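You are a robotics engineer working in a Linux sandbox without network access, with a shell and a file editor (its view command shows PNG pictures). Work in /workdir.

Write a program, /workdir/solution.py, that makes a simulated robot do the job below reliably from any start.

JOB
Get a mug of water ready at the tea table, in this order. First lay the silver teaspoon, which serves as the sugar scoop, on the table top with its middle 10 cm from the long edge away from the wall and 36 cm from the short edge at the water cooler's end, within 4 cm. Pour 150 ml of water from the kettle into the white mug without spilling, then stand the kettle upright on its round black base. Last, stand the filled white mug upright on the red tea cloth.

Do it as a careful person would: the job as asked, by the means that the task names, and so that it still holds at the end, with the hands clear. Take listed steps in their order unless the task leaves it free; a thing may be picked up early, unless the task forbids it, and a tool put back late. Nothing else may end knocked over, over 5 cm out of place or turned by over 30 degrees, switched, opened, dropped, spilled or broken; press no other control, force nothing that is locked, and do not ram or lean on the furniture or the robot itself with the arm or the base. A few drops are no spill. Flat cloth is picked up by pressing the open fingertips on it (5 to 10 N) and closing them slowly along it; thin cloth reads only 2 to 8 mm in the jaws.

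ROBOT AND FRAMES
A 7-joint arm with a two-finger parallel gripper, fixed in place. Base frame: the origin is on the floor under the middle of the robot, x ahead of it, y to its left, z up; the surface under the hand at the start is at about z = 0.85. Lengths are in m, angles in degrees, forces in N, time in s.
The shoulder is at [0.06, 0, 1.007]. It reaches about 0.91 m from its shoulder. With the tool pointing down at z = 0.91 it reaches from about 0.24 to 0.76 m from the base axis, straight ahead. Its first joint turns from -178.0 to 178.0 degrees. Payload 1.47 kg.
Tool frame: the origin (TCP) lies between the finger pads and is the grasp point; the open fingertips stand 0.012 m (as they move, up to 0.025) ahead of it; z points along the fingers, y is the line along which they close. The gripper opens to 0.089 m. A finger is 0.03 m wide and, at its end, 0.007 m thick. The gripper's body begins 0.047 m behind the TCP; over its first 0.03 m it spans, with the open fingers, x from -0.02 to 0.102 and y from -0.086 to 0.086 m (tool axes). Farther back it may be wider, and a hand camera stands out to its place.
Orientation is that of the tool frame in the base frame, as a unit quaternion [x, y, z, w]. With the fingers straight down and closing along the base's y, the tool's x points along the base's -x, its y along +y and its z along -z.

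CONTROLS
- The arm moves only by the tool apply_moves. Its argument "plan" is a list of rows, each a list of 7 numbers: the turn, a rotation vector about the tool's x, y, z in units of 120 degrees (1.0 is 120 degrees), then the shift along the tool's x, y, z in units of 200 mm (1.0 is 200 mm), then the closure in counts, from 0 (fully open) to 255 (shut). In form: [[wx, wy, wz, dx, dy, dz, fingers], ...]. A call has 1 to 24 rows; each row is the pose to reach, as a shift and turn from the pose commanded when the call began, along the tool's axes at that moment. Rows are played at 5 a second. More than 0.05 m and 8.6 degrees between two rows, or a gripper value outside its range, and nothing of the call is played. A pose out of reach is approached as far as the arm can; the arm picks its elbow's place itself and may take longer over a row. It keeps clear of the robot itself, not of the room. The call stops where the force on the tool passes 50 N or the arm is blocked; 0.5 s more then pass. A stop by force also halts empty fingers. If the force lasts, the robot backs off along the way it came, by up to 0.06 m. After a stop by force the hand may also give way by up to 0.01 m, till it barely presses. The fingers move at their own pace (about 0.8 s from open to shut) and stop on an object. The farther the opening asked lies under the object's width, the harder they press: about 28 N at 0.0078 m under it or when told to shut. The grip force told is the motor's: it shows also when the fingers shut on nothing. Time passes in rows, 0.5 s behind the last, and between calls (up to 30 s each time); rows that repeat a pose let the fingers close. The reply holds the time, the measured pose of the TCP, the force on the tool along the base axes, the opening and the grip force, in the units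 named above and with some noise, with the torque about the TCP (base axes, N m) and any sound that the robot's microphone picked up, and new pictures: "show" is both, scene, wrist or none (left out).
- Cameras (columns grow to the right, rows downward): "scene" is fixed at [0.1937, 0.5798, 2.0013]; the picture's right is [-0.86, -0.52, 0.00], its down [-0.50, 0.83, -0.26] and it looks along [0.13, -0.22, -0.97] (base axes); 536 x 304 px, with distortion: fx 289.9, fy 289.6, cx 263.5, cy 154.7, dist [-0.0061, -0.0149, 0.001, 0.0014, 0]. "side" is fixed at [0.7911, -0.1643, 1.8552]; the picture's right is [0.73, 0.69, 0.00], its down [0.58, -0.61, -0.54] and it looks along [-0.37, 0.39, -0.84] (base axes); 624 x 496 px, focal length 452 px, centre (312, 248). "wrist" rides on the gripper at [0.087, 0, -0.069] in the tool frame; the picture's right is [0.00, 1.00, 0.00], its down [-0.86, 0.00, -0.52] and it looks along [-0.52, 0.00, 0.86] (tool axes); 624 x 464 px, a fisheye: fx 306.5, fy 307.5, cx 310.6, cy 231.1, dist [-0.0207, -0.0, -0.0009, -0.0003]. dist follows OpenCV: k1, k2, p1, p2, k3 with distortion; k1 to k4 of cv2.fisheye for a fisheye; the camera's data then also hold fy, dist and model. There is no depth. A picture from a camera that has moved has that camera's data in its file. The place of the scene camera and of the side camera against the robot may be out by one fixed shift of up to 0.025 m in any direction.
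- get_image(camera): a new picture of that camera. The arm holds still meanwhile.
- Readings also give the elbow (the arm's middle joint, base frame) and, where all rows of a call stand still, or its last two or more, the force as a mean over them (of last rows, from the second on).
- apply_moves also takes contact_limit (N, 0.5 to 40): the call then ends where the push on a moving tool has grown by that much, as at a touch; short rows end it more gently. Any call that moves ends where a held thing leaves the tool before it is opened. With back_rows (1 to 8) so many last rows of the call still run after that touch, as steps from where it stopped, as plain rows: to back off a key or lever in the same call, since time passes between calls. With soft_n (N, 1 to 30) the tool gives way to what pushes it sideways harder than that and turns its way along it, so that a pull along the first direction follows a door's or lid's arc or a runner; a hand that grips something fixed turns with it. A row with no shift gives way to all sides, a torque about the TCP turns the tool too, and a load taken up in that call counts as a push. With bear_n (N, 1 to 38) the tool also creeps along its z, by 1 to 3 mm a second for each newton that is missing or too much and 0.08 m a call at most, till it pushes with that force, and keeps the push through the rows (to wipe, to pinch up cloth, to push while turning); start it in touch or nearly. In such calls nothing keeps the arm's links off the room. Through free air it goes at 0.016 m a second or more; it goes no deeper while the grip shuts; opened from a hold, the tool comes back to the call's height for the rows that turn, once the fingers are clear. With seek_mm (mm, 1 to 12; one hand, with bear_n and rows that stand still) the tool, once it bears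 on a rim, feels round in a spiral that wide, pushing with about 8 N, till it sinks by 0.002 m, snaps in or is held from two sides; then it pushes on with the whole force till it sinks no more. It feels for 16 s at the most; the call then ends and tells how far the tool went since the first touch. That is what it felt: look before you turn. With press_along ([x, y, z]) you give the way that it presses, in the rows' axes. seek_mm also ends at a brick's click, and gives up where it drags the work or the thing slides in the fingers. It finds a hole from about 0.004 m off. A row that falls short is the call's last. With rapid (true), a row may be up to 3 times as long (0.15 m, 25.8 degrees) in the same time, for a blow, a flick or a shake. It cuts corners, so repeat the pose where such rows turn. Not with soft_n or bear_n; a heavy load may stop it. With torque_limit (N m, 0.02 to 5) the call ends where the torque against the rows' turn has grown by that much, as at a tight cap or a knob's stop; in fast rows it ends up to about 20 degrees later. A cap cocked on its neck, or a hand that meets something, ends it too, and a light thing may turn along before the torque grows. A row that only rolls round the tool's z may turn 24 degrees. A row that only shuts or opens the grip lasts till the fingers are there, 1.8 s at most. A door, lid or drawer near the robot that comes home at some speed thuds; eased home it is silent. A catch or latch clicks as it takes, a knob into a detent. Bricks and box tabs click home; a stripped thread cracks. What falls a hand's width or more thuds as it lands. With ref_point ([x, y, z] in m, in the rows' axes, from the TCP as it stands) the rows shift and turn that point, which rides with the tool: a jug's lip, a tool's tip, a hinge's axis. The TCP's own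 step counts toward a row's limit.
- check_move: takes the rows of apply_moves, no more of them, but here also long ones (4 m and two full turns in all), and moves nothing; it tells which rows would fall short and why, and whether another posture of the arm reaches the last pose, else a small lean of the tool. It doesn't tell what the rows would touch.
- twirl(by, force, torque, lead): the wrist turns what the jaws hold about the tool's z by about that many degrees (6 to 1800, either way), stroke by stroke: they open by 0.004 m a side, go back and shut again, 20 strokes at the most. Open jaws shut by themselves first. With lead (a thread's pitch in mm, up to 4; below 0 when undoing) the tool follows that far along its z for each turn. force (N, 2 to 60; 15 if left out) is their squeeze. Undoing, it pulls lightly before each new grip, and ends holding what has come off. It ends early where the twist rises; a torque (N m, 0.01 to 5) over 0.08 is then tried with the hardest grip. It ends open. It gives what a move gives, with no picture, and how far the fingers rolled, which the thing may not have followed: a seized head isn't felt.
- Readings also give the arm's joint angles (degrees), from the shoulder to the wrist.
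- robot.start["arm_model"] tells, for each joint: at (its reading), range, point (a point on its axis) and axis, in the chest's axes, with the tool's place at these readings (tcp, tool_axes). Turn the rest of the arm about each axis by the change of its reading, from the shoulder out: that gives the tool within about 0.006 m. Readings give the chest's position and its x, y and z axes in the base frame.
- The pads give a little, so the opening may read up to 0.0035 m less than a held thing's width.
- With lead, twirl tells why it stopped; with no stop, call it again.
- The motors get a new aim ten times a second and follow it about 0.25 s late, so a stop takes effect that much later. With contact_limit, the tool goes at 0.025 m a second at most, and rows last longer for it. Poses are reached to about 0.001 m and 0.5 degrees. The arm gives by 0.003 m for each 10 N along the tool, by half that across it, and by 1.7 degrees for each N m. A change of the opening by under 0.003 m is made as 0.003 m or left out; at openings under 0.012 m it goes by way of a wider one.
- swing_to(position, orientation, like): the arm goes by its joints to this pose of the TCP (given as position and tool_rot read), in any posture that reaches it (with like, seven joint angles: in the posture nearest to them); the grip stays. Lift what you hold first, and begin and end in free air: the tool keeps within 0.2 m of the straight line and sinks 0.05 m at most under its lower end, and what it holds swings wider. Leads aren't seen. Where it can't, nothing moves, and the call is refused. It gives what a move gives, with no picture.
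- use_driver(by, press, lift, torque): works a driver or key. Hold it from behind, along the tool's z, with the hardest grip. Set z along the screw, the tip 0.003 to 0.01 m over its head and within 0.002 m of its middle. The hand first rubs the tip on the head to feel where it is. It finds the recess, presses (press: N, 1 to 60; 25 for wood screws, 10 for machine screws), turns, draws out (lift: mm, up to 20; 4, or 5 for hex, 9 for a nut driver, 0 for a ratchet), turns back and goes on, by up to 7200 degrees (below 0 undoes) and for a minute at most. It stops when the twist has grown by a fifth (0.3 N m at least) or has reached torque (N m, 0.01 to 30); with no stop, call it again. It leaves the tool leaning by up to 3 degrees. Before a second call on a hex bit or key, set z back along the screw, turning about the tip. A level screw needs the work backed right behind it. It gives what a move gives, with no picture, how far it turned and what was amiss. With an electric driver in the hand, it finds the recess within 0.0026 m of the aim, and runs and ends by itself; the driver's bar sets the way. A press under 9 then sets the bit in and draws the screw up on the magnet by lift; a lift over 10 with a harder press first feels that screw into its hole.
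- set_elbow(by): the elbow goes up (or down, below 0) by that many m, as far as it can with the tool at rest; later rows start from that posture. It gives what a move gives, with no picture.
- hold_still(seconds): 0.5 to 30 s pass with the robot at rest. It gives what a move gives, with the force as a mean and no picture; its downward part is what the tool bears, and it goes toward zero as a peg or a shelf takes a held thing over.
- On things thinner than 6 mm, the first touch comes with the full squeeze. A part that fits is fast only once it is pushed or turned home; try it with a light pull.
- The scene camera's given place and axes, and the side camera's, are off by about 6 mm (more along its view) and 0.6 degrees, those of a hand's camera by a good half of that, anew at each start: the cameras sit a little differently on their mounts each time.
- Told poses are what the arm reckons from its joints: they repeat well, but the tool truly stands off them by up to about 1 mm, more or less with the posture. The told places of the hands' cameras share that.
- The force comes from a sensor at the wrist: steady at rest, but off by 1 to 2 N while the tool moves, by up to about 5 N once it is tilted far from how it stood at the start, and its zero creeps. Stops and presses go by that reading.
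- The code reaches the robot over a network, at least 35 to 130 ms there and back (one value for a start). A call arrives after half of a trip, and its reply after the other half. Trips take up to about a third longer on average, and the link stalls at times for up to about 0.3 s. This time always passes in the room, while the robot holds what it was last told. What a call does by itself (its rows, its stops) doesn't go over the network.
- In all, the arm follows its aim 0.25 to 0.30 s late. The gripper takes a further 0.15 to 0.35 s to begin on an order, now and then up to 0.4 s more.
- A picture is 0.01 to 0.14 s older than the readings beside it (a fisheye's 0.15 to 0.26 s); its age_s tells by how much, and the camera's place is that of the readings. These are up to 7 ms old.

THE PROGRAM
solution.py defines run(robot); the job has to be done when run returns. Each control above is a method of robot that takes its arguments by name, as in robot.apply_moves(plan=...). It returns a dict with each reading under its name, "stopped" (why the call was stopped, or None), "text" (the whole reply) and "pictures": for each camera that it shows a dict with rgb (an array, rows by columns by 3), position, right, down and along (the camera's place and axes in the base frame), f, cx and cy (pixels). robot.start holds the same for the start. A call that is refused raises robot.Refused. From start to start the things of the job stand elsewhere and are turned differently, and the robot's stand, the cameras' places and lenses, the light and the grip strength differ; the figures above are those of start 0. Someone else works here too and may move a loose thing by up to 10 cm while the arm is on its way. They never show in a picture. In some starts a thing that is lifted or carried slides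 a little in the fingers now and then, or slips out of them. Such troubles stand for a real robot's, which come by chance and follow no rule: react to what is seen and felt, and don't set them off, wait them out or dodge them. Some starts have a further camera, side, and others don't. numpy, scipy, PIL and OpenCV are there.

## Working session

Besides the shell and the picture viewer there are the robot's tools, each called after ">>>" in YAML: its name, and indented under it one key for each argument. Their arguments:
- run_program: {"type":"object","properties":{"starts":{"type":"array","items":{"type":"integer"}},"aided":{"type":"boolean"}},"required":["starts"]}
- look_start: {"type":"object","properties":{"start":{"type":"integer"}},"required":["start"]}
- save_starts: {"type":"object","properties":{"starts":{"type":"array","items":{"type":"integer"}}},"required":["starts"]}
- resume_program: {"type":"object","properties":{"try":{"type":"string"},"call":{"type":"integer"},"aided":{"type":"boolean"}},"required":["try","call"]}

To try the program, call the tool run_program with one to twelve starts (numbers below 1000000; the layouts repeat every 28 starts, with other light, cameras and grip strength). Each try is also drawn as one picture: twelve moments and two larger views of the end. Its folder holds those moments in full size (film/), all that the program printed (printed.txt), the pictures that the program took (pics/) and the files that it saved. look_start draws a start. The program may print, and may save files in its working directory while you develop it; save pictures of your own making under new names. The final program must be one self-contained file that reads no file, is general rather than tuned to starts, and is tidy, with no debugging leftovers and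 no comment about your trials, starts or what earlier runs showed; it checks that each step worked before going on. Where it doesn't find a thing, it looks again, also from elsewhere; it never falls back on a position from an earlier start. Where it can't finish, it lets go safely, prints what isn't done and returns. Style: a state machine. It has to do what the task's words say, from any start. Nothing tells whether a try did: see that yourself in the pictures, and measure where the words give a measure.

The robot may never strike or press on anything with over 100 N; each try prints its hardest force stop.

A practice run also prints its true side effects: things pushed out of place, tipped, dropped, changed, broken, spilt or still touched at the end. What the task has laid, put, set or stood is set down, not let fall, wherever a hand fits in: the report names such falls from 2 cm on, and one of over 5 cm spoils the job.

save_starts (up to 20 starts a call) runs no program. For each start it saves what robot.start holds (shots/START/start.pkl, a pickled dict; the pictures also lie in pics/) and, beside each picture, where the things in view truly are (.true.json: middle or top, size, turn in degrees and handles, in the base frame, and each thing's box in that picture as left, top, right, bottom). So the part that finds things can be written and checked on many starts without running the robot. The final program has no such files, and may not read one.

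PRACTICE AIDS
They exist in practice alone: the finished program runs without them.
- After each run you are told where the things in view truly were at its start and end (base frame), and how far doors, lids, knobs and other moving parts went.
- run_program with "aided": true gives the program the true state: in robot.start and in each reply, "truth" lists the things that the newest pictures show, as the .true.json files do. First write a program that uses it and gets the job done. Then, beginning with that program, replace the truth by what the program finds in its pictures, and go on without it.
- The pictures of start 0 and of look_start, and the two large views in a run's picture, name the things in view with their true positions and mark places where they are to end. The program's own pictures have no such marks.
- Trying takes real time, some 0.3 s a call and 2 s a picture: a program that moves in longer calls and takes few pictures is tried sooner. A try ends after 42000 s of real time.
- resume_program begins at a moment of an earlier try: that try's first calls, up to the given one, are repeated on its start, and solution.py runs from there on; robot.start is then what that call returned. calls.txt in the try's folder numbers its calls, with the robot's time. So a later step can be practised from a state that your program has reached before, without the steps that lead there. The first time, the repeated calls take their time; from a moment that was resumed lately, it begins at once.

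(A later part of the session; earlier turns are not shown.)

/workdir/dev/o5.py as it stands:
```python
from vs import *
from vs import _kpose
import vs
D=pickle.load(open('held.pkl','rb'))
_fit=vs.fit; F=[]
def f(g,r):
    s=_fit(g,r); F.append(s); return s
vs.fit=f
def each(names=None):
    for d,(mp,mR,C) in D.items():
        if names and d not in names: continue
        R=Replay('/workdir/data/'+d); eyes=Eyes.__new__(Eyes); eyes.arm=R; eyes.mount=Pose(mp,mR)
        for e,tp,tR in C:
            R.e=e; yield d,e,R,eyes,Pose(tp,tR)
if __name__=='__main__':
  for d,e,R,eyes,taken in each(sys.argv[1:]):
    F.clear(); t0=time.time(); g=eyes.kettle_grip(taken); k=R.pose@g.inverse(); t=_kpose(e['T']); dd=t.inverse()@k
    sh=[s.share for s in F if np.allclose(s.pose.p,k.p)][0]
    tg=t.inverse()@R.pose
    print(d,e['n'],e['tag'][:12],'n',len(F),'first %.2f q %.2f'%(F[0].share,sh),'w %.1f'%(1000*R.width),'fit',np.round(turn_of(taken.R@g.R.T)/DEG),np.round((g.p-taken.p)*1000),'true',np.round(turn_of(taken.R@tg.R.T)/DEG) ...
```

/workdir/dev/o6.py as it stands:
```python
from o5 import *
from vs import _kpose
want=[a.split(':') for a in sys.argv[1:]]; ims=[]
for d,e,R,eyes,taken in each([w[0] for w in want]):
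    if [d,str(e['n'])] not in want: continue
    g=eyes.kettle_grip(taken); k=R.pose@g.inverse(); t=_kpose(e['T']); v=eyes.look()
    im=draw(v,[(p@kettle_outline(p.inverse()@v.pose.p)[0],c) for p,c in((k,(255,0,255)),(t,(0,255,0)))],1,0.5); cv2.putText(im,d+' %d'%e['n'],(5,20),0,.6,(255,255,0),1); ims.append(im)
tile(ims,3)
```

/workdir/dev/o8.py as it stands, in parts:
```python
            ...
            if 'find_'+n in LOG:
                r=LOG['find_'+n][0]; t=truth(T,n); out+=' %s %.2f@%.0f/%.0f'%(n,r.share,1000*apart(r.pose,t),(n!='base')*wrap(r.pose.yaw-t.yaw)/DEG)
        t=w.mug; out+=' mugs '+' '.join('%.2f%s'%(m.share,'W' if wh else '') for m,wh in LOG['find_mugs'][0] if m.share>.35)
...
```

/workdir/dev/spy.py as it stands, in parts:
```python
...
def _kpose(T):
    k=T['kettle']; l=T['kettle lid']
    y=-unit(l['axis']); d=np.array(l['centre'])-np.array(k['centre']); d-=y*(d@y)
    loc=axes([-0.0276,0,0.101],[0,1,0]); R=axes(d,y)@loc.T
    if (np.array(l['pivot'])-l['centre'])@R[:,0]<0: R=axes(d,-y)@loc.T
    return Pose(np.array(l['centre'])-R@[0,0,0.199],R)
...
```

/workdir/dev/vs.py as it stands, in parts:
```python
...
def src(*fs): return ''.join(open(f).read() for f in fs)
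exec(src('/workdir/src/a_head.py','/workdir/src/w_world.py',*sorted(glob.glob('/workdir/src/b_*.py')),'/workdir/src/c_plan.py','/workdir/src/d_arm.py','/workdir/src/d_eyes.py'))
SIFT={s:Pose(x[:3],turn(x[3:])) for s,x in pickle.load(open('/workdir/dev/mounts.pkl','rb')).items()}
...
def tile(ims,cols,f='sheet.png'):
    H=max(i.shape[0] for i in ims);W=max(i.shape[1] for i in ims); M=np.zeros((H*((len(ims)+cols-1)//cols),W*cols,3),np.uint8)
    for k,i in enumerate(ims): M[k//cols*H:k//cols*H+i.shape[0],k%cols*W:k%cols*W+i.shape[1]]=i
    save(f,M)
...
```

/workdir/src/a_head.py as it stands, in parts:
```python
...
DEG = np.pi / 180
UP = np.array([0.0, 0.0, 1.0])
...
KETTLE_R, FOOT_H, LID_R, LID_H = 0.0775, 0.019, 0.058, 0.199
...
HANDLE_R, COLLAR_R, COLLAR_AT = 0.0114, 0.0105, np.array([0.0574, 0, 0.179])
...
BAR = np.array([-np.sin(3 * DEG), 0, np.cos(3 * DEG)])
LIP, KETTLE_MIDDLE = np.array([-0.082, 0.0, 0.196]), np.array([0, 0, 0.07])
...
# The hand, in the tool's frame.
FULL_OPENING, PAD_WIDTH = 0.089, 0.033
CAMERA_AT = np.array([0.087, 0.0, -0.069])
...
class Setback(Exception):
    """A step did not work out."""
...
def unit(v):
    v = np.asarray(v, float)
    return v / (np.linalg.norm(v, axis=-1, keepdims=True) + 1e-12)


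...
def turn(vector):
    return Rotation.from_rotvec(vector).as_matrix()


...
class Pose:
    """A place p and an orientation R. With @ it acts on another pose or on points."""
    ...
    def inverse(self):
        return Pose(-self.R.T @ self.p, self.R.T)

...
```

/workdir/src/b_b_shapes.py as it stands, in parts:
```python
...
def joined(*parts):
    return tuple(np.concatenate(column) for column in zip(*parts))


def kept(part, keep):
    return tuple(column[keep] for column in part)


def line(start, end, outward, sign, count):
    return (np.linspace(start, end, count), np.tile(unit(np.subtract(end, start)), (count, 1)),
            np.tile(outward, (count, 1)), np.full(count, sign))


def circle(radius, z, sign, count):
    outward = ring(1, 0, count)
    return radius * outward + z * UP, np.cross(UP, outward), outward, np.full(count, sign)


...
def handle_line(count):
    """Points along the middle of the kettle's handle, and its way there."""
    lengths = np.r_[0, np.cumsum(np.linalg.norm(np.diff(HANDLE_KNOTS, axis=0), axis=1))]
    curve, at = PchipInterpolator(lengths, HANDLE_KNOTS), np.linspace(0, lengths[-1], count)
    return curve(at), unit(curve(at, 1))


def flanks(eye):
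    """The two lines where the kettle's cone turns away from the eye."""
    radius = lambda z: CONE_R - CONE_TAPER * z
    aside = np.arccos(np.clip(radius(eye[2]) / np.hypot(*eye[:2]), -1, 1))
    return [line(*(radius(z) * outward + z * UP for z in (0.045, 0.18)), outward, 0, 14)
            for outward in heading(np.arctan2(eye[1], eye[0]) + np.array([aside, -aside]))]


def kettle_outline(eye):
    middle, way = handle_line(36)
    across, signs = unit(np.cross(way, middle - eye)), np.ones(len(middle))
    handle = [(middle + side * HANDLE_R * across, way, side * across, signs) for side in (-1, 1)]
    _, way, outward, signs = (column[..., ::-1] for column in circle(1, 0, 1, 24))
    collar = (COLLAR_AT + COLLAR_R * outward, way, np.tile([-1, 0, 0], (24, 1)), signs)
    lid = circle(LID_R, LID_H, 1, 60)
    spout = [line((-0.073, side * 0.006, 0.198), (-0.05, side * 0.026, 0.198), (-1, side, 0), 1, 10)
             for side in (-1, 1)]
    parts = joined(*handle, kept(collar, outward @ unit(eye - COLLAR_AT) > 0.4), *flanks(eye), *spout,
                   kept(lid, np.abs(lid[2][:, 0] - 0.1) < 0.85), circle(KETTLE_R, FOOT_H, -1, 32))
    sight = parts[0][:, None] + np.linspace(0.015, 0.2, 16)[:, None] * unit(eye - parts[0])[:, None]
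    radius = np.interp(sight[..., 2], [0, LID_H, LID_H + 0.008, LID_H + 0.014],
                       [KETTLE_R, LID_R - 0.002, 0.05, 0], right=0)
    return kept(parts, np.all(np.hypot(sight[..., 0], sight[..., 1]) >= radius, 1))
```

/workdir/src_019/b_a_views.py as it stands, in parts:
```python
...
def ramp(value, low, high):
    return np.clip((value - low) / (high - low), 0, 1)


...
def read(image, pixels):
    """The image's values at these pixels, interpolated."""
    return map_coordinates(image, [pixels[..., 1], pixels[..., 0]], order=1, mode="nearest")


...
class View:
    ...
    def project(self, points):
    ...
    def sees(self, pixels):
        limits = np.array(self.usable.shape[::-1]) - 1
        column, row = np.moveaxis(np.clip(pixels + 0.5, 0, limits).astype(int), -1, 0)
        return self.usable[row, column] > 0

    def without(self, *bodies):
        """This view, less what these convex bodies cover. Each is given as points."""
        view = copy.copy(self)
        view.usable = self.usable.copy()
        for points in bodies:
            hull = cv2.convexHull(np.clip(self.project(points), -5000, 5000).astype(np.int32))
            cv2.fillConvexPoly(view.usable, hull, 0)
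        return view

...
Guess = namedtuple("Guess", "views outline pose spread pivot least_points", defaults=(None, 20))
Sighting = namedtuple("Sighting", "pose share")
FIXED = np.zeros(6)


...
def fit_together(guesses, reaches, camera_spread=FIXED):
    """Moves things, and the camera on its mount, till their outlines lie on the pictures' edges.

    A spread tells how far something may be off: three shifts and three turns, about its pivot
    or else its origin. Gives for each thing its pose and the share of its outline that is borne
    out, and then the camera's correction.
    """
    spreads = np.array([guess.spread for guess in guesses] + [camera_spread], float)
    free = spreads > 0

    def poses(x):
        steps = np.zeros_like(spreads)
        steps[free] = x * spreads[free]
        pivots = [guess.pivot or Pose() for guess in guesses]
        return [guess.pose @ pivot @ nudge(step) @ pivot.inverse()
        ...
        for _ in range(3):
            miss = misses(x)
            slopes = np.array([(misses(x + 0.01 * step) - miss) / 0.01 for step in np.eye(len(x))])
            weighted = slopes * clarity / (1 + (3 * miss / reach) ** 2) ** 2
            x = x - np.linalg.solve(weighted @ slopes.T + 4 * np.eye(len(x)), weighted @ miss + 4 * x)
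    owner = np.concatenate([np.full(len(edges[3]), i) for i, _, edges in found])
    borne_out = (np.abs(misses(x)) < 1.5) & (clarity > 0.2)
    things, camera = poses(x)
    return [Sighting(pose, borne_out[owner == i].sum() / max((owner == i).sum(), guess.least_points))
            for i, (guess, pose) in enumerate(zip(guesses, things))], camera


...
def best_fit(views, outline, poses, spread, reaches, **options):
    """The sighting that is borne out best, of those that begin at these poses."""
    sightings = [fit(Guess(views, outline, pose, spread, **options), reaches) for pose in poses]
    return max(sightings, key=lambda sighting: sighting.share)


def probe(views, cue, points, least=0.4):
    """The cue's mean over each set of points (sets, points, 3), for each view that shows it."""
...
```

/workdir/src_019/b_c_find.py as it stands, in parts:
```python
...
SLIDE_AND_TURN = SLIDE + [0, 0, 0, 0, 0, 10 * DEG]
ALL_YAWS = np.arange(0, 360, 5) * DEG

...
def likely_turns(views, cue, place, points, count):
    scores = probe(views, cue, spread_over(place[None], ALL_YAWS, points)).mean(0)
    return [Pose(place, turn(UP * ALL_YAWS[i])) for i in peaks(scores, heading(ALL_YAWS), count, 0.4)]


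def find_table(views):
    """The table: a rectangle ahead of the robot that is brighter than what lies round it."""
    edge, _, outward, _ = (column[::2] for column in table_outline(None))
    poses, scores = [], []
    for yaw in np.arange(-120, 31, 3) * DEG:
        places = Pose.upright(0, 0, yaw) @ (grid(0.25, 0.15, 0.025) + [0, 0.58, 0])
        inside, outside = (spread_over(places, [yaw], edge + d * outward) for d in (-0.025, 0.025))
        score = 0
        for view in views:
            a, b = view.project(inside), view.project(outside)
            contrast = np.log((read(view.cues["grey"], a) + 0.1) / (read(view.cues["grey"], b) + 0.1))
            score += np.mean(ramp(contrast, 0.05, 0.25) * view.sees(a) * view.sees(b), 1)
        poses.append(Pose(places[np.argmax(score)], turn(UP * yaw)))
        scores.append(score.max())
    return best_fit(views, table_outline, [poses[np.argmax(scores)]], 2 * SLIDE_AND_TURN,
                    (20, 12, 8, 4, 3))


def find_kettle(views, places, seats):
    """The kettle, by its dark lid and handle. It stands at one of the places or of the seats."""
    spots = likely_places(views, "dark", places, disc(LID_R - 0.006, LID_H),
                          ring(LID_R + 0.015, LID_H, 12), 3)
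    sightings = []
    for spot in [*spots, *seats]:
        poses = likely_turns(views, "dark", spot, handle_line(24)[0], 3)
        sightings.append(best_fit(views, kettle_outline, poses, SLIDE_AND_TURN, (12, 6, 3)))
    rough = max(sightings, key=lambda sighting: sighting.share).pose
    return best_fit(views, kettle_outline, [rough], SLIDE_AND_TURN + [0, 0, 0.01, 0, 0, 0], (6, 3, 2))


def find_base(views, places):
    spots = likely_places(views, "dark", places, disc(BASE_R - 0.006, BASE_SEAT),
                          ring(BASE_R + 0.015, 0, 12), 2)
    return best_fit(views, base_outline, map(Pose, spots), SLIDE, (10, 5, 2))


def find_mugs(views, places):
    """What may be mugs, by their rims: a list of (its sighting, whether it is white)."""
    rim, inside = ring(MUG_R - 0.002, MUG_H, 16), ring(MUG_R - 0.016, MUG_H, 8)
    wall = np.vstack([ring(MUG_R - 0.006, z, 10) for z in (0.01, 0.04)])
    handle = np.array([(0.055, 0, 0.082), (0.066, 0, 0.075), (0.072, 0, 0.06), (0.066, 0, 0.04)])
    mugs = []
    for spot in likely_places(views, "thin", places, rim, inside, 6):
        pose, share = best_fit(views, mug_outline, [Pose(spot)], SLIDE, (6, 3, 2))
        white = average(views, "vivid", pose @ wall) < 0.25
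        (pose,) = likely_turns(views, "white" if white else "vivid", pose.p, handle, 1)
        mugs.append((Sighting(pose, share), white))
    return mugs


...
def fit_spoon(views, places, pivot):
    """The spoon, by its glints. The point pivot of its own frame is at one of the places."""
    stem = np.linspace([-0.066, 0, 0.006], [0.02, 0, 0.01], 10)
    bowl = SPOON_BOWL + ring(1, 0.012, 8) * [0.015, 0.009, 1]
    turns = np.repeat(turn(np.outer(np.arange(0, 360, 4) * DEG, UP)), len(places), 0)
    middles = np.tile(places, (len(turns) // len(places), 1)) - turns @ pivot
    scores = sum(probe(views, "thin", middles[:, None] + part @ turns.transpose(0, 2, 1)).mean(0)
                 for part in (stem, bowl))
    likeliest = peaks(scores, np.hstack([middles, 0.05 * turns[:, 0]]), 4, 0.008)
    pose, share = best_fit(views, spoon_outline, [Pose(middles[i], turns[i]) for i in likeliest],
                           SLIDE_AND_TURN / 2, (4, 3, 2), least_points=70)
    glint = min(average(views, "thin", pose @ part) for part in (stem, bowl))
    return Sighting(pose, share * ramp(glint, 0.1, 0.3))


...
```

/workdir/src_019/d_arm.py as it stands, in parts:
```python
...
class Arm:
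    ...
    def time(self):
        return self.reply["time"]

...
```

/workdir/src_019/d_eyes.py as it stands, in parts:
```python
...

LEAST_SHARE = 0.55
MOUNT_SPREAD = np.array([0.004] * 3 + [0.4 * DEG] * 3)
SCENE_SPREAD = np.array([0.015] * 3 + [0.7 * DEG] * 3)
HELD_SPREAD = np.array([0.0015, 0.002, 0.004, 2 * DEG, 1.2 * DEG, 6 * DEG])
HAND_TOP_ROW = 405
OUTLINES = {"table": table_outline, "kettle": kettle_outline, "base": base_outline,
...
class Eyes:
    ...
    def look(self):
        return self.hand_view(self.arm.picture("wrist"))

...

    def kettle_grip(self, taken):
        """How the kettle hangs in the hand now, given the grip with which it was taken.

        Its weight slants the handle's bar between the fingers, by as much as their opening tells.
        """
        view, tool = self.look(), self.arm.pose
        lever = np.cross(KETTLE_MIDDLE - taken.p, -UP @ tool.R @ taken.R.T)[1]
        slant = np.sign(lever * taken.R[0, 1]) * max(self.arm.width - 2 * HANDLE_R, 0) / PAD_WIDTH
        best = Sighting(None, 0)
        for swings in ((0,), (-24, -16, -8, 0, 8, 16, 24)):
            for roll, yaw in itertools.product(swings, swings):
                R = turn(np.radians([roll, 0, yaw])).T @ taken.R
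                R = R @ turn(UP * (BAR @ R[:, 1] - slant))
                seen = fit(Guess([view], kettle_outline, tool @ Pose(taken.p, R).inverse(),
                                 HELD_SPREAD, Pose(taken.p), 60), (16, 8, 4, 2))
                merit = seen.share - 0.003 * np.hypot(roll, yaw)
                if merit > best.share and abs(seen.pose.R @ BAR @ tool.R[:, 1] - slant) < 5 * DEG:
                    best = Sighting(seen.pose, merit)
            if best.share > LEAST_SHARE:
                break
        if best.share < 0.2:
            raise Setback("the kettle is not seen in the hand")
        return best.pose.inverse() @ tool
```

```bash
cd /workdir; python3 - <<'E'
p='src/b_a_views.py'; s=open(p).read()
s=s.replace('''Sighting = namedtuple("Sighting", "pose share")
FIXED = np.zeros(6)
''','''Sighting = namedtuple("Sighting", "pose share support", defaults=(0,))
FIXED, CHANCE_SHARE = np.zeros(6), 0.35
''')
s=s.replace('''    or else its origin. Gives for each thing its pose and the share of its outline that is borne
    out, and then the camera's correction.
''','''    or else its origin. Gives a sighting for each thing, and the camera's correction. A sighting
    tells the share of the outline that is borne out, and by how many points that beats chance.
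''')
s=s.replace('''    return [Sighting(pose, borne_out[owner == i].sum() / max((owner == i).sum(), guess.least_points))
            for i, (guess, pose) in enumerate(zip(guesses, things))], camera
''','''    hits, counts = (np.bincount(owner, weights, len(guesses)) for weights in (borne_out, None))
    return [Sighting(pose, hit / max(count, guess.least_points), hit - CHANCE_SHARE * count)
            for guess, pose, hit, count in zip(guesses, things, hits, counts)], camera
''')
s=s.replace('''    return max(sightings, key=lambda sighting: sighting.share)


def probe''','''    return max(sightings, key=lambda sighting: sighting.support)


def probe''')
open(p,'w').write(s)
p='src/b_c_find.py'; s=open(p).read()
a=s.index('    sightings = []\n    for spot in [*spots, *seats]'); b=s.index('def find_base')
s=s[:a]+'''    poses = [pose for spot in [*spots, *seats]
             for pose in likely_turns(views, "dark", spot, handle_line(24)[0], 3)]
    spread = SLIDE_AND_TURN + [0, 0, 0.006, 0, 0, 0]
    rough = best_fit(views, kettle_outline, poses, spread, (12, 6, 3)).pose
    return best_fit(views, kettle_outline, [Pose(rough.p, turn(UP * yaw)) for yaw in ALL_YAWS],
                    spread / 2, (6, 3, 2))


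'''+s[b:]
open(p,'w').write(s)
E
cd dev; export OMP_NUM_THREADS=1 OPENBLAS_NUM_THREADS=1; sed -i "s/out+=' %s %.2f@%.0f\/%.0f'%(n,r.share,1000\*apart(r.pose,t),(n!='base')\*wrap(r.pose.yaw-t.yaw)\/DEG)/out+=' %s %.2f@%.0f\/%.0f\/z%.0f'%(n,r.share,1000*apart(r.pose,t),(n!='base')*wrap(r.pose.yaw-t.yaw)\/DEG,1000*(r.pose.p-t.p)[2])/" o8.py;  (python3 o8.py $(cd ../data; ls -d 018_*) > o8a.txt &  python3 o8.py $(cd ../data; ls -d 019_*) > o8b.txt; wait); paste -d' ' <(cat o8a0.txt o8b0.txt | awk '{print substr($1,10),$2,$5}') <(cat o8a.txt o8b.txt | awk '{print $5, ($0~/MISS/)?"MISS":""}') | paste - - - -; cat o8a.txt o8b.txt | grep -oE "(spoon|base) [0-9.]+@[0-9]+" | tr '@' ' ' | awk '$2<0.75||$3>6'
```

```text
100 4 0.75@3/2 	100 24 0.79@2/1 	100 81 0.76@1/1 	106 4 0.77@1/0 
106 24 0.78@2/0 	106 73 0.76@2/-1 	106 134 0.73@2/-2 	108 4 0.81@6/-0 
108 24 0.86@4/-0 	108 75 0.70@4/-0 	108 140 0.68@4/-0 	108 146 0.72@4/-0 
108 163 0.70@4/-0 	110 4 0.70@2/1 	110 34 0.81@3/1 	110 53 0.81@3/0 
110 104 0.68@2/2 	110 169 0.71@1/2 	110 190 0.70@2/1 	110 212 0.71@1/2 
84 4 0.82@1/-0 	84 24 0.78@2/-1 	84 81 0.66@2/0 	84 142 0.66@2/-0 
85 4 0.84@1/-0 	85 24 0.85@2/-0 	85 52 0.92@2/-0 	86 4 0.84@4/-0 
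86 24 0.83@3/-1 	91 4 0.77@3/-0 	91 24 0.76@4/-0 	91 77 0.72@3/-1 
91 140 0.71@4/-1 	93 4 0.82@3/-0 	93 24 0.82@3/-0 	93 83 0.70@3/-1 
96 4 0.78@1/-1 	96 24 0.81@2/-1 	96 72 0.36@531/-48 	96 80 0.57@514/-47 
97 4 0.78@2/-1 	97 24 0.77@4/-1 	97 34 0.78@4/-1 	97 53 0.60@3/1 
97 74 0.60@3/1 	114 4 0.80@1/-0 	114 24 0.81@4/-0 	114 84 0.71@2/0 
114 117 0.51@9/-17 	114 123 0.56@11/-15 	114 141 0.53@10/-19 	114 147 0.49@11/-15 
114 153 0.50@6/-18 	119 4 0.79@3/0 	119 24 0.80@3/0 	119 82 0.65@3/0 
119 102 0.66@4/0 	121 4 0.83@3/-0 	121 24 0.80@3/-0 	121 85 0.66@4/-1 
121 103 0.65@4/-1 	124 4 0.82@1/-0 	124 24 0.79@1/-0 	124 83 0.77@3/-2 
124 92 0.75@4/-2 	124 151 0.73@2/-1 	124 168 0.76@2/-1 	125 4 0.82@3/-1 
125 12 0.72@5/-1 	125 30 0.73@3/-1 	125 40 0.78@3/-1 	125 58 0.72@2/-0 
125 120 0.71@1/1 	125 138 0.75@1/1 	127 4 0.79@3/-0 	127 24 0.76@1/-0 
127 86 0.62@2/1 	127 104 0.65@3/1 	128 4 0.79@2/1 	128 24 0.81@2/1 
128 84 0.77@2/1 	128 103 0.79@2/1 	130 4 0.75@2/-0 	130 26 0.77@3/-0 
130 84 0.58@3/-0 	130 106 0.59@2/-0 	132 4 0.82@4/-0 	132 24 0.81@4/-0 
132 81 0.67@3/-1 	132 99 0.66@3/-1 	133 4 0.82@3/-0 	133 24 0.79@3/-0 
133 82 0.68@3/-1 	133 102 0.66@3/-1 	136 4 0.76@4/-0 	136 24 0.82@4/-0 
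136 83 0.62@4/-1 	136 101 0.66@4/-1 	138 4 0.74@1/1 	138 34 0.79@2/0 
138 53 0.82@1/0 	138 113 0.70@2/1 	138 131 0.74@2/1 	Traceback (most recent call last):
  File "/workdir/dev/o8.py", line 25, in <module>
    miss=eyes.find_things(V); T=g[-1]['T']; out=''
  File "<string>", line 1404, in find_things
  File "/workdir/dev/o8.py", line 8, in g
    r=f(*a,**k); LOG[n]=(r,a[0]); return r
  File "<string>", line 594, in find_mugs
ValueError: too many values to unpack (expected 2)
Traceback (most recent call last):
  File "/workdir/dev/o8.py", line 25, in <module>
    miss=eyes.find_things(V); T=g[-1]['T']; out=''
  File "<string>", line 1404, in find_things
  File "/workdir/dev/o8.py", line 8, in g
    r=f(*a,**k); LOG[n]=(r,a[0]); return r
  File "<string>", line 594, in find_mugs
ValueError: too many values to unpack (expected 2)
```

```bash
cd /workdir; python3 - <<'E'
p='src/b_c_find.py'; s=open(p).read()
s=s.replace("pose, share = best_fit(views, mug_outline","pose, share, _ = best_fit(views, mug_outline")
s=s.replace('''    pose, share = best_fit(views, spoon_outline, [Pose(middles[i], turns[i]) for i in likeliest],
                           SLIDE_AND_TURN / 2, (4, 3, 2), least_points=70)''','''    pose, share, _ = best_fit(views, spoon_outline, [Pose(middles[i], turns[i]) for i in likeliest],
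                              SLIDE_AND_TURN / 2, (4, 3, 2), least_points=70)''')
open(p,'w').write(s)
E
cd dev; export OMP_NUM_THREADS=1 OPENBLAS_NUM_THREADS=1;  (python3 o8.py $(cd ../data; ls -d 018_*) > o8a.txt &  python3 o8.py $(cd ../data; ls -d 019_*) > o8b.txt; wait); cat o8a.txt o8b.txt | awk '{print substr($1,10),$2,$5, ($0~/MISS/)?"MISS":""}' | paste - - - - -; cat o8a.txt o8b.txt | grep -oE "(spoon|base) [0-9.]+@[0-9]+" | tr '@' ' ' | awk '$2<0.75||$3>6'
```

```text
100 4 0.78@4/3/z2 	100 24 0.84@2/2/z-1 	100 81 0.79@2/1/z-0 	106 4 0.77@1/0/z-2 	106 24 0.79@1/-0/z-1 
106 73 0.80@3/-2/z0 	106 134 0.77@3/-2/z-0 	108 4 0.81@6/-0/z-0 	108 24 0.84@4/-0/z-0 	108 75 0.75@4/-1/z1 
108 140 0.78@4/-1/z1 	108 146 0.74@4/-1/z1 	108 163 0.75@4/-1/z0 	110 4 0.79@3/1/z-0 	110 34 0.81@3/0/z-1 
110 53 0.80@4/0/z-1 	110 104 0.75@1/1/z-2 	110 169 0.76@1/2/z-2 	110 190 0.77@1/2/z-1 	110 212 0.76@1/1/z-2 
84 4 0.81@2/-1/z-1 	84 24 0.78@1/-1/z-1 	84 81 0.74@2/-1/z-2 	84 142 0.77@2/-1/z-2 	85 4 0.84@1/-0/z-1 
85 24 0.83@2/-0/z-0 	85 52 0.89@1/-0/z-0 	86 4 0.78@4/-1/z-2 	86 24 0.80@3/-1/z-0 	91 4 0.76@2/-1/z-2 
91 24 0.75@3/-0/z-1 	91 77 0.77@2/-1/z-0 	91 140 0.77@3/-1/z-1 	93 4 0.80@3/-0/z-0 	93 24 0.82@3/-0/z0 
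93 83 0.73@4/-1/z2 	96 4 0.77@1/-1/z-1 	96 24 0.79@2/-0/z-0 	96 72 0.32@528/-34/z-80 MISS	96 80 0.52@515/-39/z-85 MISS
97 4 0.81@4/-1/z-1 	97 24 0.85@4/-1/z-1 	97 34 0.88@5/-1/z-0 	97 53 0.71@4/1/z-1 	97 74 0.71@4/1/z-1 
114 4 0.80@1/-0/z0 	114 24 0.79@4/-0/z1 	114 84 0.73@2/-0/z2 	114 117 0.74@6/-1/z2 	114 123 0.74@6/-1/z5 
114 141 0.72@6/-1/z2 	114 147 0.74@6/-1/z6 	114 153 0.73@5/-0/z2 	119 4 0.78@3/-0/z-1 	119 24 0.79@3/-0/z0 
119 82 0.75@2/-1/z0 	119 102 0.74@3/0/z-0 	121 4 0.83@3/-0/z1 	121 24 0.81@3/-0/z0 	121 85 0.72@4/-1/z-1 
121 103 0.72@4/-1/z1 	124 4 0.81@1/-0/z-1 	124 24 0.81@1/-1/z-0 	124 83 0.82@3/-2/z-1 	124 92 0.82@3/-1/z0 
124 151 0.81@3/-1/z-0 	124 168 0.83@4/-2/z1 	125 4 0.86@4/-1/z-1 MISS	125 12 0.84@5/-1/z-0 	125 30 0.83@4/-1/z-0 
125 40 0.81@4/-1/z-1 	125 58 0.73@4/0/z0 	125 120 0.81@1/1/z-0 	125 138 0.82@2/1/z0 	127 4 0.77@5/0/z-0 
127 24 0.73@2/0/z-0 	127 86 0.74@1/1/z1 	127 104 0.72@2/0/z-1 	128 4 0.84@3/1/z-0 	128 24 0.86@2/2/z1 
128 84 0.83@3/1/z0 	128 103 0.84@3/1/z0 	130 4 0.76@2/-0/z-1 	130 26 0.78@2/-1/z-0 	130 84 0.66@2/-0/z-0 
130 106 0.66@2/-0/z1 	132 4 0.82@4/-0/z0 	132 24 0.81@3/-0/z-1 	132 81 0.75@3/-1/z0 	132 99 0.72@3/-1/z-1 
133 4 0.81@3/-0/z1 	133 24 0.77@3/-1/z-1 	133 82 0.77@4/-2/z0 	133 102 0.79@4/-1/z1 	136 4 0.75@4/-1/z-3 
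136 24 0.81@4/-0/z-2 	136 83 0.72@4/-2/z0 	136 101 0.73@4/-1/z2 	138 4 0.80@2/0/z0 	138 34 0.82@2/0/z1 
138 53 0.83@1/0/z0 	138 113 0.80@1/0/z0 	138 131 0.82@2/1/z0 		
spoon 0.78 7
spoon 0.89 7
spoon 0.70 4
spoon 0.90 7
base 0.74 3
spoon 0.86 7
```

```bash
cd /workdir/dev; export OMP_NUM_THREADS=1 OPENBLAS_NUM_THREADS=1; cat > o12.py <<'E'
from o5 import *
from vs import _kpose
import vs
vs.fit=_fit; fit=_fit
P=dict(N=3000,K=12,slide=np.array([0.002,0.005,0.003]),swing=9*DEG,spread=np.array([0.0015,0.002,0.002,2*DEG,1*DEG,3*DEG]),reach=(12,6,3,2),off=0.002)
for a in sys.argv[1:]: k,v=a.split('='); P[k]=eval(v)
def kettle_grip(self,taken):
    view,tool=self.look(),self.arm.pose
    lever=np.cross(KETTLE_MIDDLE-taken.p,-UP@tool.R@taken.R.T)[1]
    slant=np.sign(lever*taken.R[0,1])*max(self.arm.width-2*HANDLE_R,0)/PAD_WIDTH
    r=np.random.default_rng(0).standard_normal((2,P['N'],3))
    R=turn(r[0]*[1,0,1]*P['swing'])@taken.R
    R=R@turn(np.outer(R[:,:,1]@BAR-slant,UP))
    poses=[tool@Pose(p,a).inverse() for p,a in zip(taken.p+r[1]*P['slide'],R)]
    eye=(tool@taken.inverse()).inverse()@view.pose.p
    pts,_,out,sg=kettle_outline(np.mean([a.inverse()@view.pose.p for a in poses[:200]],0))
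    sc=0
    Rs=np.array([a.R for a in poses]); ps=np.array([a.p for a in poses])
    a,b=(view.project(ps[:,None]+(pts+s*P['off']*out)@Rs.transpose(0,2,1)) for s in(-1,1))
    g=np.log((read(view.cues['grey'],b)+.1)/(read(view.cues['grey'],a)+.1)); g=np.where(sg,sg*g,np.abs(g))
    sc=((ramp(g,0.05,0.4)-.25)*view.sees(a)*view.sees(b)).sum(1)
    top=np.argsort(-sc)[:P['K']]
    best=best_fit([view],kettle_outline,[poses[i] for i in top],P['spread'],P['reach'],pivot=Pose(taken.p),least_points=60)
    return best
rng=np.random.default_rng(1); E=[]; t0=time.time()
for d,e,R,eyes,taken in each():
    taken=Pose(taken.p+rng.normal(size=3)*.001,taken.R@turn(rng.normal(size=3)*.5*DEG))
    b=kettle_grip(eyes,taken); dd=_kpose(e['T']).inverse()@b.pose; E.append((np.linalg.norm(dd@LIP-LIP)*1000,np.linalg.norm(dd.p)*1000,b.share,b.support,*(dd@LIP-LIP)*1000,*dd.p*1000))
    if max(E[-1][:2])>13: print(d,e['n'],np.round(E[-1],2))
E=np.array(E); np.set_printoptions(suppress=True,linewidth=150); print(sys.argv[1:],'%.2fs'%((time.time()-t0)/len(E)))
for p in(0,5,50,95,100): print(p,np.percentile(E,p,axis=0).round(2))
E
python3 o12.py > a.txt & python3 o12.py K=30 N=8000 > b.txt; wait; cat a.txt b.txt
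```

```text
Traceback (most recent call last):
  File "/workdir/dev/o12.py", line 4, in <module>
    vs.fit=_fit; fit=_fit
           ^^^^
NameError: name '_fit' is not defined. Did you mean: 'fit'?
Traceback (most recent call last):
  File "/workdir/dev/o12.py", line 4, in <module>
    vs.fit=_fit; fit=_fit
           ^^^^
NameError: name '_fit' is not defined. Did you mean: 'fit'?
```

```bash
cd /workdir/dev; export OMP_NUM_THREADS=1 OPENBLAS_NUM_THREADS=1; sed -i 's/^vs.fit=_fit; fit=_fit/from o5 import _fit; vs.fit=_fit/' o12.py; python3 o12.py > a.txt & python3 o12.py K=30 N=8000 > b.txt; wait; cat a.txt b.txt
```

```text
018_start86 50 [  2.94  16.43   0.63  19.5   -2.09  -0.85  -1.89   0.35 -16.42  -0.22]
019_start114 40 [  5.18  14.66   0.62  24.5   -0.28   4.57   2.42  -0.81 -14.3    3.11]
019_start114 73 [  5.51  52.78   0.6   23.1    0.55  -5.38   1.08   3.14 -52.1    7.87]
019_start121 46 [ 17.6   21.37   0.52  10.65  -6.21   6.35 -15.2   11.85  16.61  -6.34]
019_start121 78 [ 12.1   27.86   0.62  19.15   1.2    6.65  10.04 -11.57 -24.19   7.56]
019_start124 144 [  4.68  16.36   0.69  24.15  -0.97   4.4    1.28  -3.51 -15.93   1.29]
019_start133 47 [  5.21  14.97   0.59  18.1   -2.37   4.44  -1.37   0.47 -14.95   0.81]
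[] 0.49s
0 [  0.94   0.38   0.52  10.65  -6.21  -8.59 -15.2  -11.57 -52.1   -6.34]
5 [  1.96   1.56   0.62  18.99  -1.89  -4.75  -2.49  -4.08 -12.04  -1.56]
50 [ 3.81  4.36  0.73 25.25 -0.13  1.33  1.62 -1.12 -1.59  1.17]
95 [ 8.75 12.38  0.85 32.15  1.34  7.12  4.31  2.59  7.52  3.4 ]
100 [17.6  52.78  0.93 36.5   2.44  9.56 10.04 11.85 16.61  7.87]
018_start85 98 [  6.8   13.44   0.6   15.7   -0.83   6.29   2.43  -5.31 -12.26   1.49]
019_start114 46 [  2.65  14.81   0.6   21.25  -0.62   2.54  -0.42   1.77 -14.64   1.35]
019_start114 73 [  1.73  17.11   0.61  21.3    0.56   1.47   0.7    1.38 -16.95   1.92]
019_start121 46 [ 15.38  14.73   0.58  15.55  -5.5   -2.72 -14.1   11.58  -6.85  -6.  ]
019_start124 144 [  6.59  18.51   0.66  22.15   0.14   6.41   1.49  -1.39 -18.3    2.42]
['K=30', 'N=8000'] 1.01s
0 [  1.     0.42   0.55  15.15  -5.5   -9.3  -14.1   -5.31 -18.3   -6.  ]
5 [ 1.72  1.4   0.65 21.17 -1.99 -4.98 -3.07 -4.07 -9.26 -1.66]
50 [ 3.92  4.02  0.74 26.05 -0.15  1.26  1.44 -1.09 -1.41  1.18]
95 [ 7.53 10.42  0.87 33.54  1.39  6.12  3.85  2.44  7.31  2.86]
100 [15.38 18.51  0.93 36.5   2.48  8.3   4.63 11.58 10.22  3.85]
```

```bash
cd /workdir/dev; export OMP_NUM_THREADS=1 OPENBLAS_NUM_THREADS=1; python3 o12.py K=24 N=6000 "spread=np.array([.002,.004,.003,6*DEG,1*DEG,6*DEG])" > a.txt & python3 o12.py K=24 N=6000 "spread=np.array([.002,.004,.003,6*DEG,1*DEG,6*DEG])" "reach=(20,14,9,6,3,2)" off=0.003 > b.txt; wait; cat a.txt b.txt
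```

```text
018_start86 50 [  1.67  13.53   0.69  23.5   -1.5    0.68  -0.26  -0.4  -13.5    0.72]
019_start121 46 [ 23.32  19.47   0.59  15.6   -5.87  14.56 -17.24  10.94  13.13  -9.32]
['K=24', 'N=6000', 'spread=np.array([.002,.004,.003,6*DEG,1*DEG,6*DEG])'] 0.92s
0 [  0.73   0.41   0.59  15.6   -5.87  -8.64 -17.24  -5.01 -13.5   -9.32]
5 [ 1.68  1.29  0.66 21.64 -1.68 -5.08 -2.81 -3.79 -7.24 -1.42]
50 [ 3.94  4.31  0.75 26.7  -0.03  1.21  1.85 -1.11 -1.3   1.29]
95 [ 7.17  8.96  0.86 33.44  1.62  5.63  3.94  2.9   6.74  2.8 ]
100 [23.32 19.47  0.92 36.55  2.61 14.56  4.73 10.94 13.13  3.69]
018_start86 50 [  1.87  14.22   0.67  22.5   -1.65   0.84  -0.22  -0.86 -14.17   0.69]
019_start114 46 [  2.06  19.53   0.64  24.25  -0.68   1.78  -0.77   2.36 -19.32   1.68]
019_start121 46 [ 16.07  21.99   0.54  11.65  -4.26   4.81 -14.73  13.62  16.22  -5.9 ]
019_start124 106 [  4.82  15.13   0.74  31.65  -1.52   4.58   0.09  -1.39 -15.03   1.13]
019_start124 144 [  4.62  35.09   0.64  21.45  -0.14   4.51   0.99  -0.89 -34.77   4.65]
['K=24', 'N=6000', 'spread=np.array([.002,.004,.003,6*DEG,1*DEG,6*DEG])', 'reach=(20,14,9,6,3,2)', 'off=0.003'] 1.07s
0 [  1.29   0.59   0.54  11.65  -4.26  -7.45 -14.73  -5.31 -34.77  -5.9 ]
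5 [ 2.07  1.34  0.65 21.33 -1.64 -5.12 -2.4  -3.98 -7.24 -1.38]
50 [ 4.24  3.77  0.75 26.5   0.03  1.61  1.86 -1.21 -1.11  1.32]
95 [ 8.1   8.78  0.87 33.36  1.62  6.65  4.18  2.33  6.7   3.38]
100 [16.07 35.09  0.92 37.55  2.52  9.14  6.54 13.62 16.22  4.68]
```

```bash
cd /workdir; python3 - <<'E'
p='src/d_eyes.py'; s=open(p).read()
a=s.index('    def kettle_grip(self, taken):')
s=s[:a]+'''    def kettle_grip(self, taken):
        """How the kettle hangs in the hand now, given the grip with which it was taken.

        Its weight slants the handle's bar between the fingers, by as much as their opening tells.
        """
        tool, width = self.arm.pose, self.arm.width
        lever = np.cross(KETTLE_MIDDLE - taken.p, -UP @ tool.R @ taken.R.T)[1]
        slant = np.arccos(2 * HANDLE_R / np.hypot(width, FINGER_WIDTH)) - np.arctan2(FINGER_WIDTH, width)
        seen = find_held_kettle(self.look(), tool, taken, np.sign(lever * taken.R[0, 1]) * max(slant, 0))
        if seen.share < LEAST_HELD_SHARE:
            raise Setback("the kettle is not seen in the hand")
        return seen.pose.inverse() @ tool
'''
s=s.replace("HELD_SPREAD = np.array([0.0015, 0.002, 0.004, 2 * DEG, 1.2 * DEG, 6 * DEG])\n","")
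s=s.replace("LEAST_SHARE = 0.55\n","LEAST_SHARE, LEAST_HELD_SHARE = 0.55, 0.3\n")
open(p,'w').write(s)
p='src/a_head.py'; s=open(p).read()
s=s.replace("FULL_OPENING, PAD_WIDTH = 0.089, 0.033","FULL_OPENING, FINGER_WIDTH = 0.089, 0.030")
open(p,'w').write(s)
p='src/b_c_find.py'; s=open(p).read()
s=s.replace('''ALL_YAWS =''','''IN_HAND = np.array([0.002, 0.004, 0.003, 6 * DEG, 1 * DEG, 6 * DEG])
ALL_YAWS =''')
s=s.replace('''def find_base(''','''def find_held_kettle(view, tool, taken, slant):
    """The kettle in the hand, slid and swung from the grip taken, with its bar at this slant."""
    steps = 1.4 * IN_HAND * np.random.default_rng(0).standard_normal((6000, 6))
    grips = turn(steps[:, 3:]) @ taken.R
    grips = grips @ turn(np.outer(np.arcsin(grips[:, :, 1] @ BAR) - slant, UP))
    poses = [tool @ Pose(p, R).inverse() for p, R in zip(taken.p + steps[:, :3], grips)]
    eye = np.mean([pose.inverse() @ view.pose.p for pose in poses[:100]], 0)
    points, _, outward, signs = kettle_outline(eye)
    inside, outside = (np.array([pose @ (points + d * outward) for pose in poses])
                       for d in (-0.002, 0.002))
    contrast, seen = view.contrast(inside, outside)
    scores = np.sum(seen * (ramp(np.where(signs, signs * contrast, np.abs(contrast)), 0.05, 0.4) - 0.25), 1)
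    return best_fit([view], kettle_outline, [poses[i] for i in np.argsort(-scores)[:24]], IN_HAND,
                    (12, 6, 3, 2), pivot=Pose(taken.p), least_points=60)


def find_base(''')
s=s.replace('''            a, b = view.project(inside), view.project(outside)
            contrast = np.log((read(view.cues["grey"], a) + 0.1) / (read(view.cues["grey"], b) + 0.1))
            score += np.mean(ramp(contrast, 0.05, 0.25) * view.sees(a) * view.sees(b), 1)
''','''            contrast, seen = view.contrast(inside, outside)
            score += np.mean(seen * ramp(-contrast, 0.05, 0.25), 1)
''')
open(p,'w').write(s)
p='src/b_a_views.py'; s=open(p).read()
s=s.replace('''    def without(self, *bodies):''','''    def contrast(self, inside, outside):
        """How much brighter each outside point is than its inside one, and whether both are seen."""
        a, b = self.project(inside), self.project(outside)
        ratio = (read(self.cues["grey"], b) + 0.1) / (read(self.cues["grey"], a) + 0.1)
        return np.log(ratio), self.sees(a) & self.sees(b)

    def without(self, *bodies):''')
open(p,'w').write(s)
E
cd dev; export OMP_NUM_THREADS=1 OPENBLAS_NUM_THREADS=1; cat > o13.py <<'E'
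from o5 import *
from vs import _kpose
import vs
from o5 import _fit; vs.fit=_fit
_f=vs.find_held_kettle; S=[]
def f(*a): S.append(_f(*a)); return S[-1]
vs.find_held_kettle=f
rng=np.random.default_rng(int(sys.argv[1])); E=[]; t0=time.time(); sg=float(sys.argv[2])
for d,e,R,eyes,taken in each():
    taken=Pose(taken.p+rng.normal(size=3)*.001*sg,taken.R@turn(rng.normal(size=3)*.5*DEG*sg))
    eyes.kettle_grip(taken); b=S[-1]; dd=_kpose(e['T']).inverse()@b.pose; E.append((np.linalg.norm(dd@LIP-LIP)*1000,np.linalg.norm(dd.p)*1000,b.share,b.support,*(dd@LIP-LIP)*1000,*dd.p*1000))
    if max(E[-1][:2])>13: print(d,e['n'],np.round(E[-1],2))
E=np.array(E); np.set_printoptions(suppress=True,linewidth=150); print(sys.argv[1:],'%.2fs'%((time.time()-t0)/len(E)))
for p in(0,5,50,95,100): print(p,np.percentile(E,p,axis=0).round(2))
E
python3 o13.py 2 1 > a.txt & python3 o13.py 3 2.5 > b.txt; wait; cat a.txt b.txt
```

```text
019_start114 73 [  2.3   17.08   0.62  22.3    0.83   1.45   1.59   0.65 -16.9    2.37]
019_start124 106 [  4.4   15.26   0.75  32.    -1.68   4.04  -0.42  -0.93 -15.21   0.85]
019_start124 109 [  4.02  19.92   0.79  37.25  -2.29   2.97  -1.45  -0.87 -19.89   0.5 ]
019_start124 144 [  3.92  14.99   0.69  23.5   -0.51   3.27   2.1   -3.24 -14.52   1.78]
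['2', '1'] 0.80s
0 [  0.89   0.26   0.6   18.55  -2.92  -6.77  -7.25  -5.2  -19.89  -3.69]
5 [ 2.02  1.25  0.67 21.76 -2.12 -4.63 -2.07 -3.76 -7.8  -1.45]
50 [ 3.87  3.54  0.75 26.8  -0.12  1.66  1.51 -1.18 -0.99  1.23]
95 [ 6.9   9.28  0.86 34.07  1.55  6.03  3.77  0.87  6.96  2.57]
100 [ 9.56 19.92  0.95 37.25  2.21  8.75  5.06  6.31  8.8   3.65]
019_start124 106 [  3.1   15.81   0.79  35.    -1.84   2.47  -0.4   -1.01 -15.75   0.79]
019_start124 109 [  4.11  20.39   0.76  33.95  -2.06   3.18  -1.6   -0.17 -20.38   0.62]
019_start133 47 [  7.31  19.18   0.67  24.7   -2.44   6.89  -0.06  -2.09 -18.98   1.81]
['3', '2.5'] 0.78s
0 [  0.46   0.6    0.48   9.75  -2.88  -9.77  -3.91  -5.15 -20.38  -2.95]
5 [ 1.76  1.35  0.65 21.45 -2.16 -4.88 -2.2  -3.71 -8.23 -1.17]
50 [ 3.96  4.15  0.75 26.7  -0.16  1.48  1.53 -1.22 -1.47  1.13]
95 [ 7.05  9.36  0.86 33.95  1.81  5.7   3.9   1.79  6.7   2.82]
100 [ 9.96 20.39  0.92 36.5   2.28  7.53  5.04  5.77 10.71  5.81]
```

```bash
cd /workdir/dev; export OMP_NUM_THREADS=1 OPENBLAS_NUM_THREADS=1; python3 o6.py 019_start124:106 019_start124:109 019_start124:144 019_start114:73 019_start133:47 018_start86:50
```

```text
(no output)
```

View /workdir/dev/sheet.png

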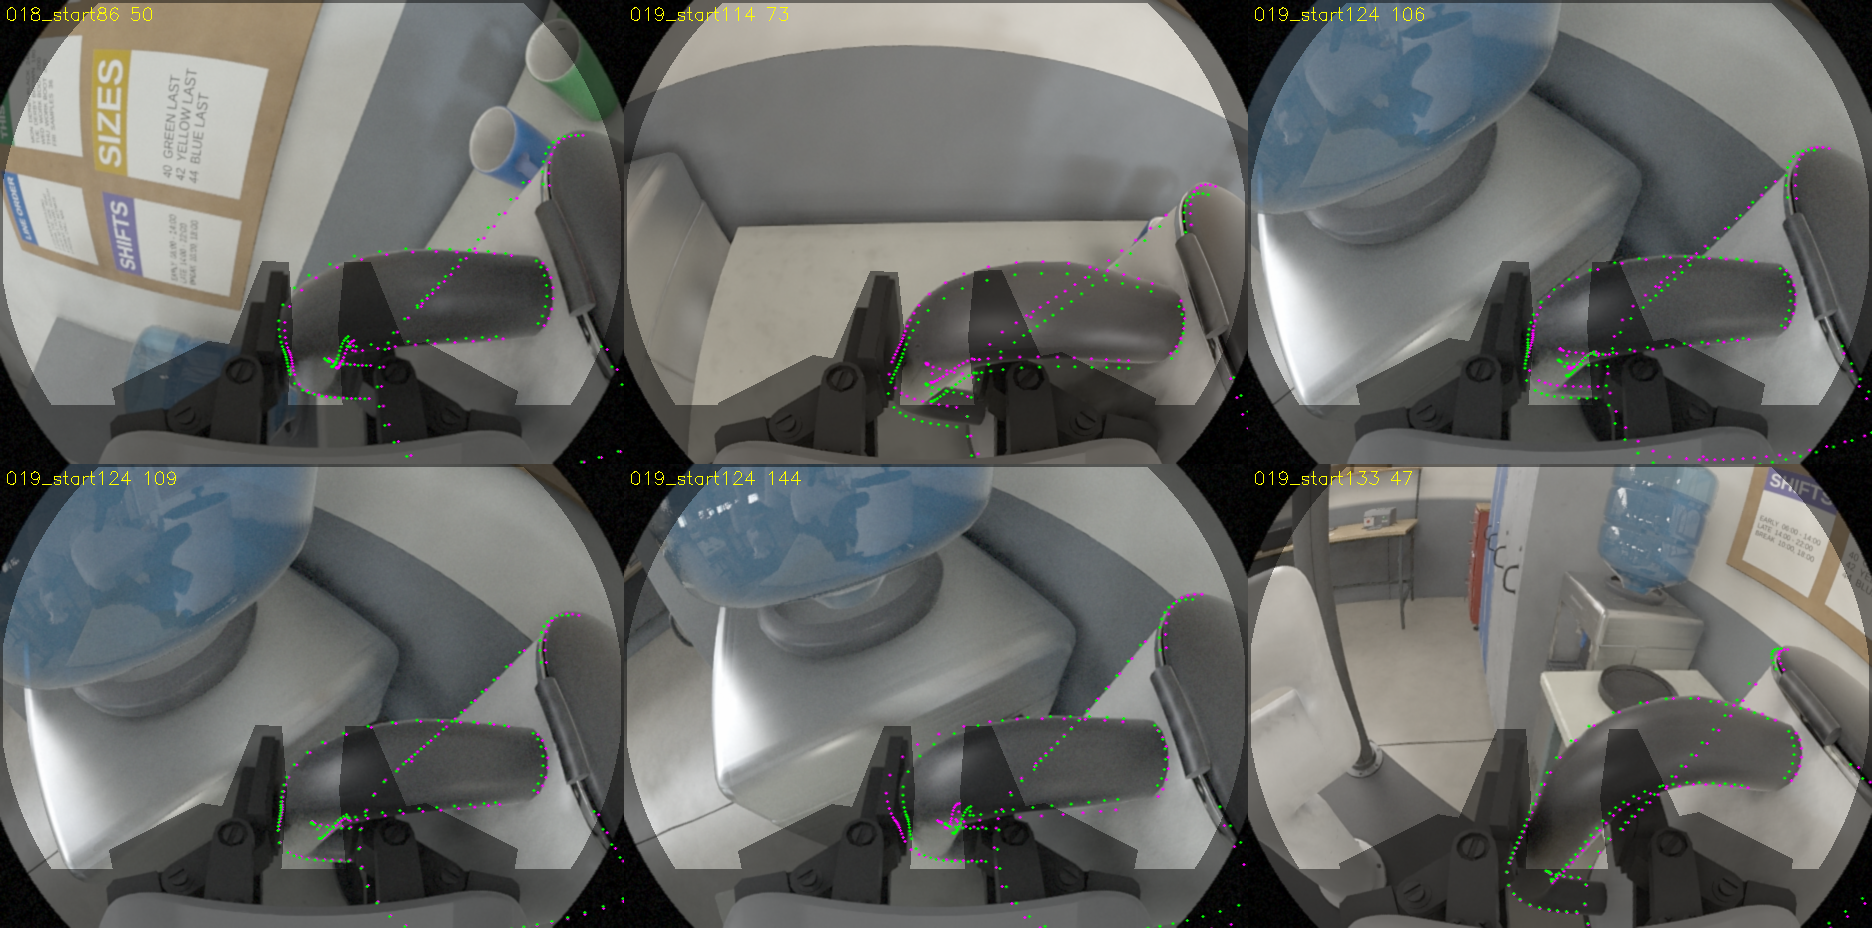

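```bash
cd /workdir; python3 - <<'E'
p='src/b_b_shapes.py'; s=open(p).read()
a=s.index('def kettle_outline')
s=s[:a]+'''def behind_kettle(points, eye, handle):
    """Which points are hidden from the eye by the kettle's body, or by its handle's points."""
    rays, to_handle = unit(eye - points), handle[:, None] - points
    sight = points[:, None] + np.linspace(0.015, 0.2, 16)[:, None] * rays[:, None]
    radius = np.interp(sight[..., 2], [0, LID_H, LID_H + 0.008, LID_H + 0.014],
                       [KETTLE_R, LID_R - 0.002, 0.05, 0], right=0)
    along = np.sum(to_handle * rays, 2)
    crossed = (along > 0.01) & (np.sum(to_handle ** 2, 2) - along ** 2 < (0.9 * HANDLE_R) ** 2)
    return crossed.any(0) | np.any(np.hypot(sight[..., 0], sight[..., 1]) < radius, 1)


def kettle_outline(eye):
    middle, way = handle_line(36)
    across, signs = unit(np.cross(way, middle - eye)), np.ones(len(middle))
    handle = [(middle + side * HANDLE_R * across, way, side * across, signs) for side in (-1, 1)]
    _, way, outward, signs = (column[..., ::-1] for column in circle(1, 0, 1, 24))
    collar = (COLLAR_AT + COLLAR_R * outward, way, np.tile([-1, 0, 0], (24, 1)), signs)
    lid = circle(LID_R, LID_H, 1, 60)
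    spout = [line((-0.073, side * 0.006, 0.198), (-0.05, side * 0.026, 0.198), (-1, side, 0), 1, 10)
             for side in (-1, 1)]
    parts = joined(*handle, kept(collar, outward @ unit(eye - COLLAR_AT) > 0.4), *flanks(eye), *spout,
                   kept(lid, np.abs(lid[2][:, 0] - 0.1) < 0.85), circle(KETTLE_R, FOOT_H, -1, 32))
    return kept(parts, ~behind_kettle(parts[0], eye, middle))
'''
open(p,'w').write(s)
E
cd dev; export OMP_NUM_THREADS=1 OPENBLAS_NUM_THREADS=1; python3 o13.py 2 1 > a.txt & python3 o13.py 3 2.5 > b.txt; wait; cat a.txt b.txt
```

```text
['2', '1'] 0.89s
0 [  1.17   0.5    0.6   20.15  -2.86  -8.26  -5.28  -5.38 -10.31  -3.38]
5 [ 1.82  1.13  0.67 22.22 -1.69 -4.61 -1.81 -3.91 -6.85 -1.18]
50 [ 3.84  3.68  0.77 26.8  -0.15  1.41  1.56 -1.01 -1.16  1.2 ]
95 [ 6.47  9.11  0.87 32.48  1.76  5.74  3.84  1.74  7.07  2.85]
100 [ 9.15 10.94  0.95 37.3   2.77  7.01  5.94  2.68 10.7   4.21]
018_start84 73 [ 14.64  13.65   0.67  21.8   -0.61  14.58   1.17  -5.81 -12.32   0.91]
018_start96 50 [  1.93  14.25   0.68  22.45  -1.75  -0.32   0.75  -4.42 -13.55   0.1 ]
019_start127 75 [  6.79  29.03   0.55  13.05   1.88  -2.23   6.13  -1.89 -28.27   6.32]
['3', '2.5'] 0.95s
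0 [  0.54   0.52   0.55  13.05  -2.9   -7.32  -3.99  -5.81 -28.27  -2.99]
5 [ 1.74  1.07  0.67 21.93 -1.96 -4.75 -1.41 -3.72 -6.9  -0.97]
50 [ 3.94  3.67  0.77 27.1  -0.02  1.52  1.56 -1.18 -1.07  1.19]
95 [ 6.38  9.72  0.86 31.57  1.72  5.3   4.1   1.39  6.98  2.94]
100 [14.64 29.03  0.92 34.7   3.22 14.58  6.13  3.18 11.04  6.32]
```

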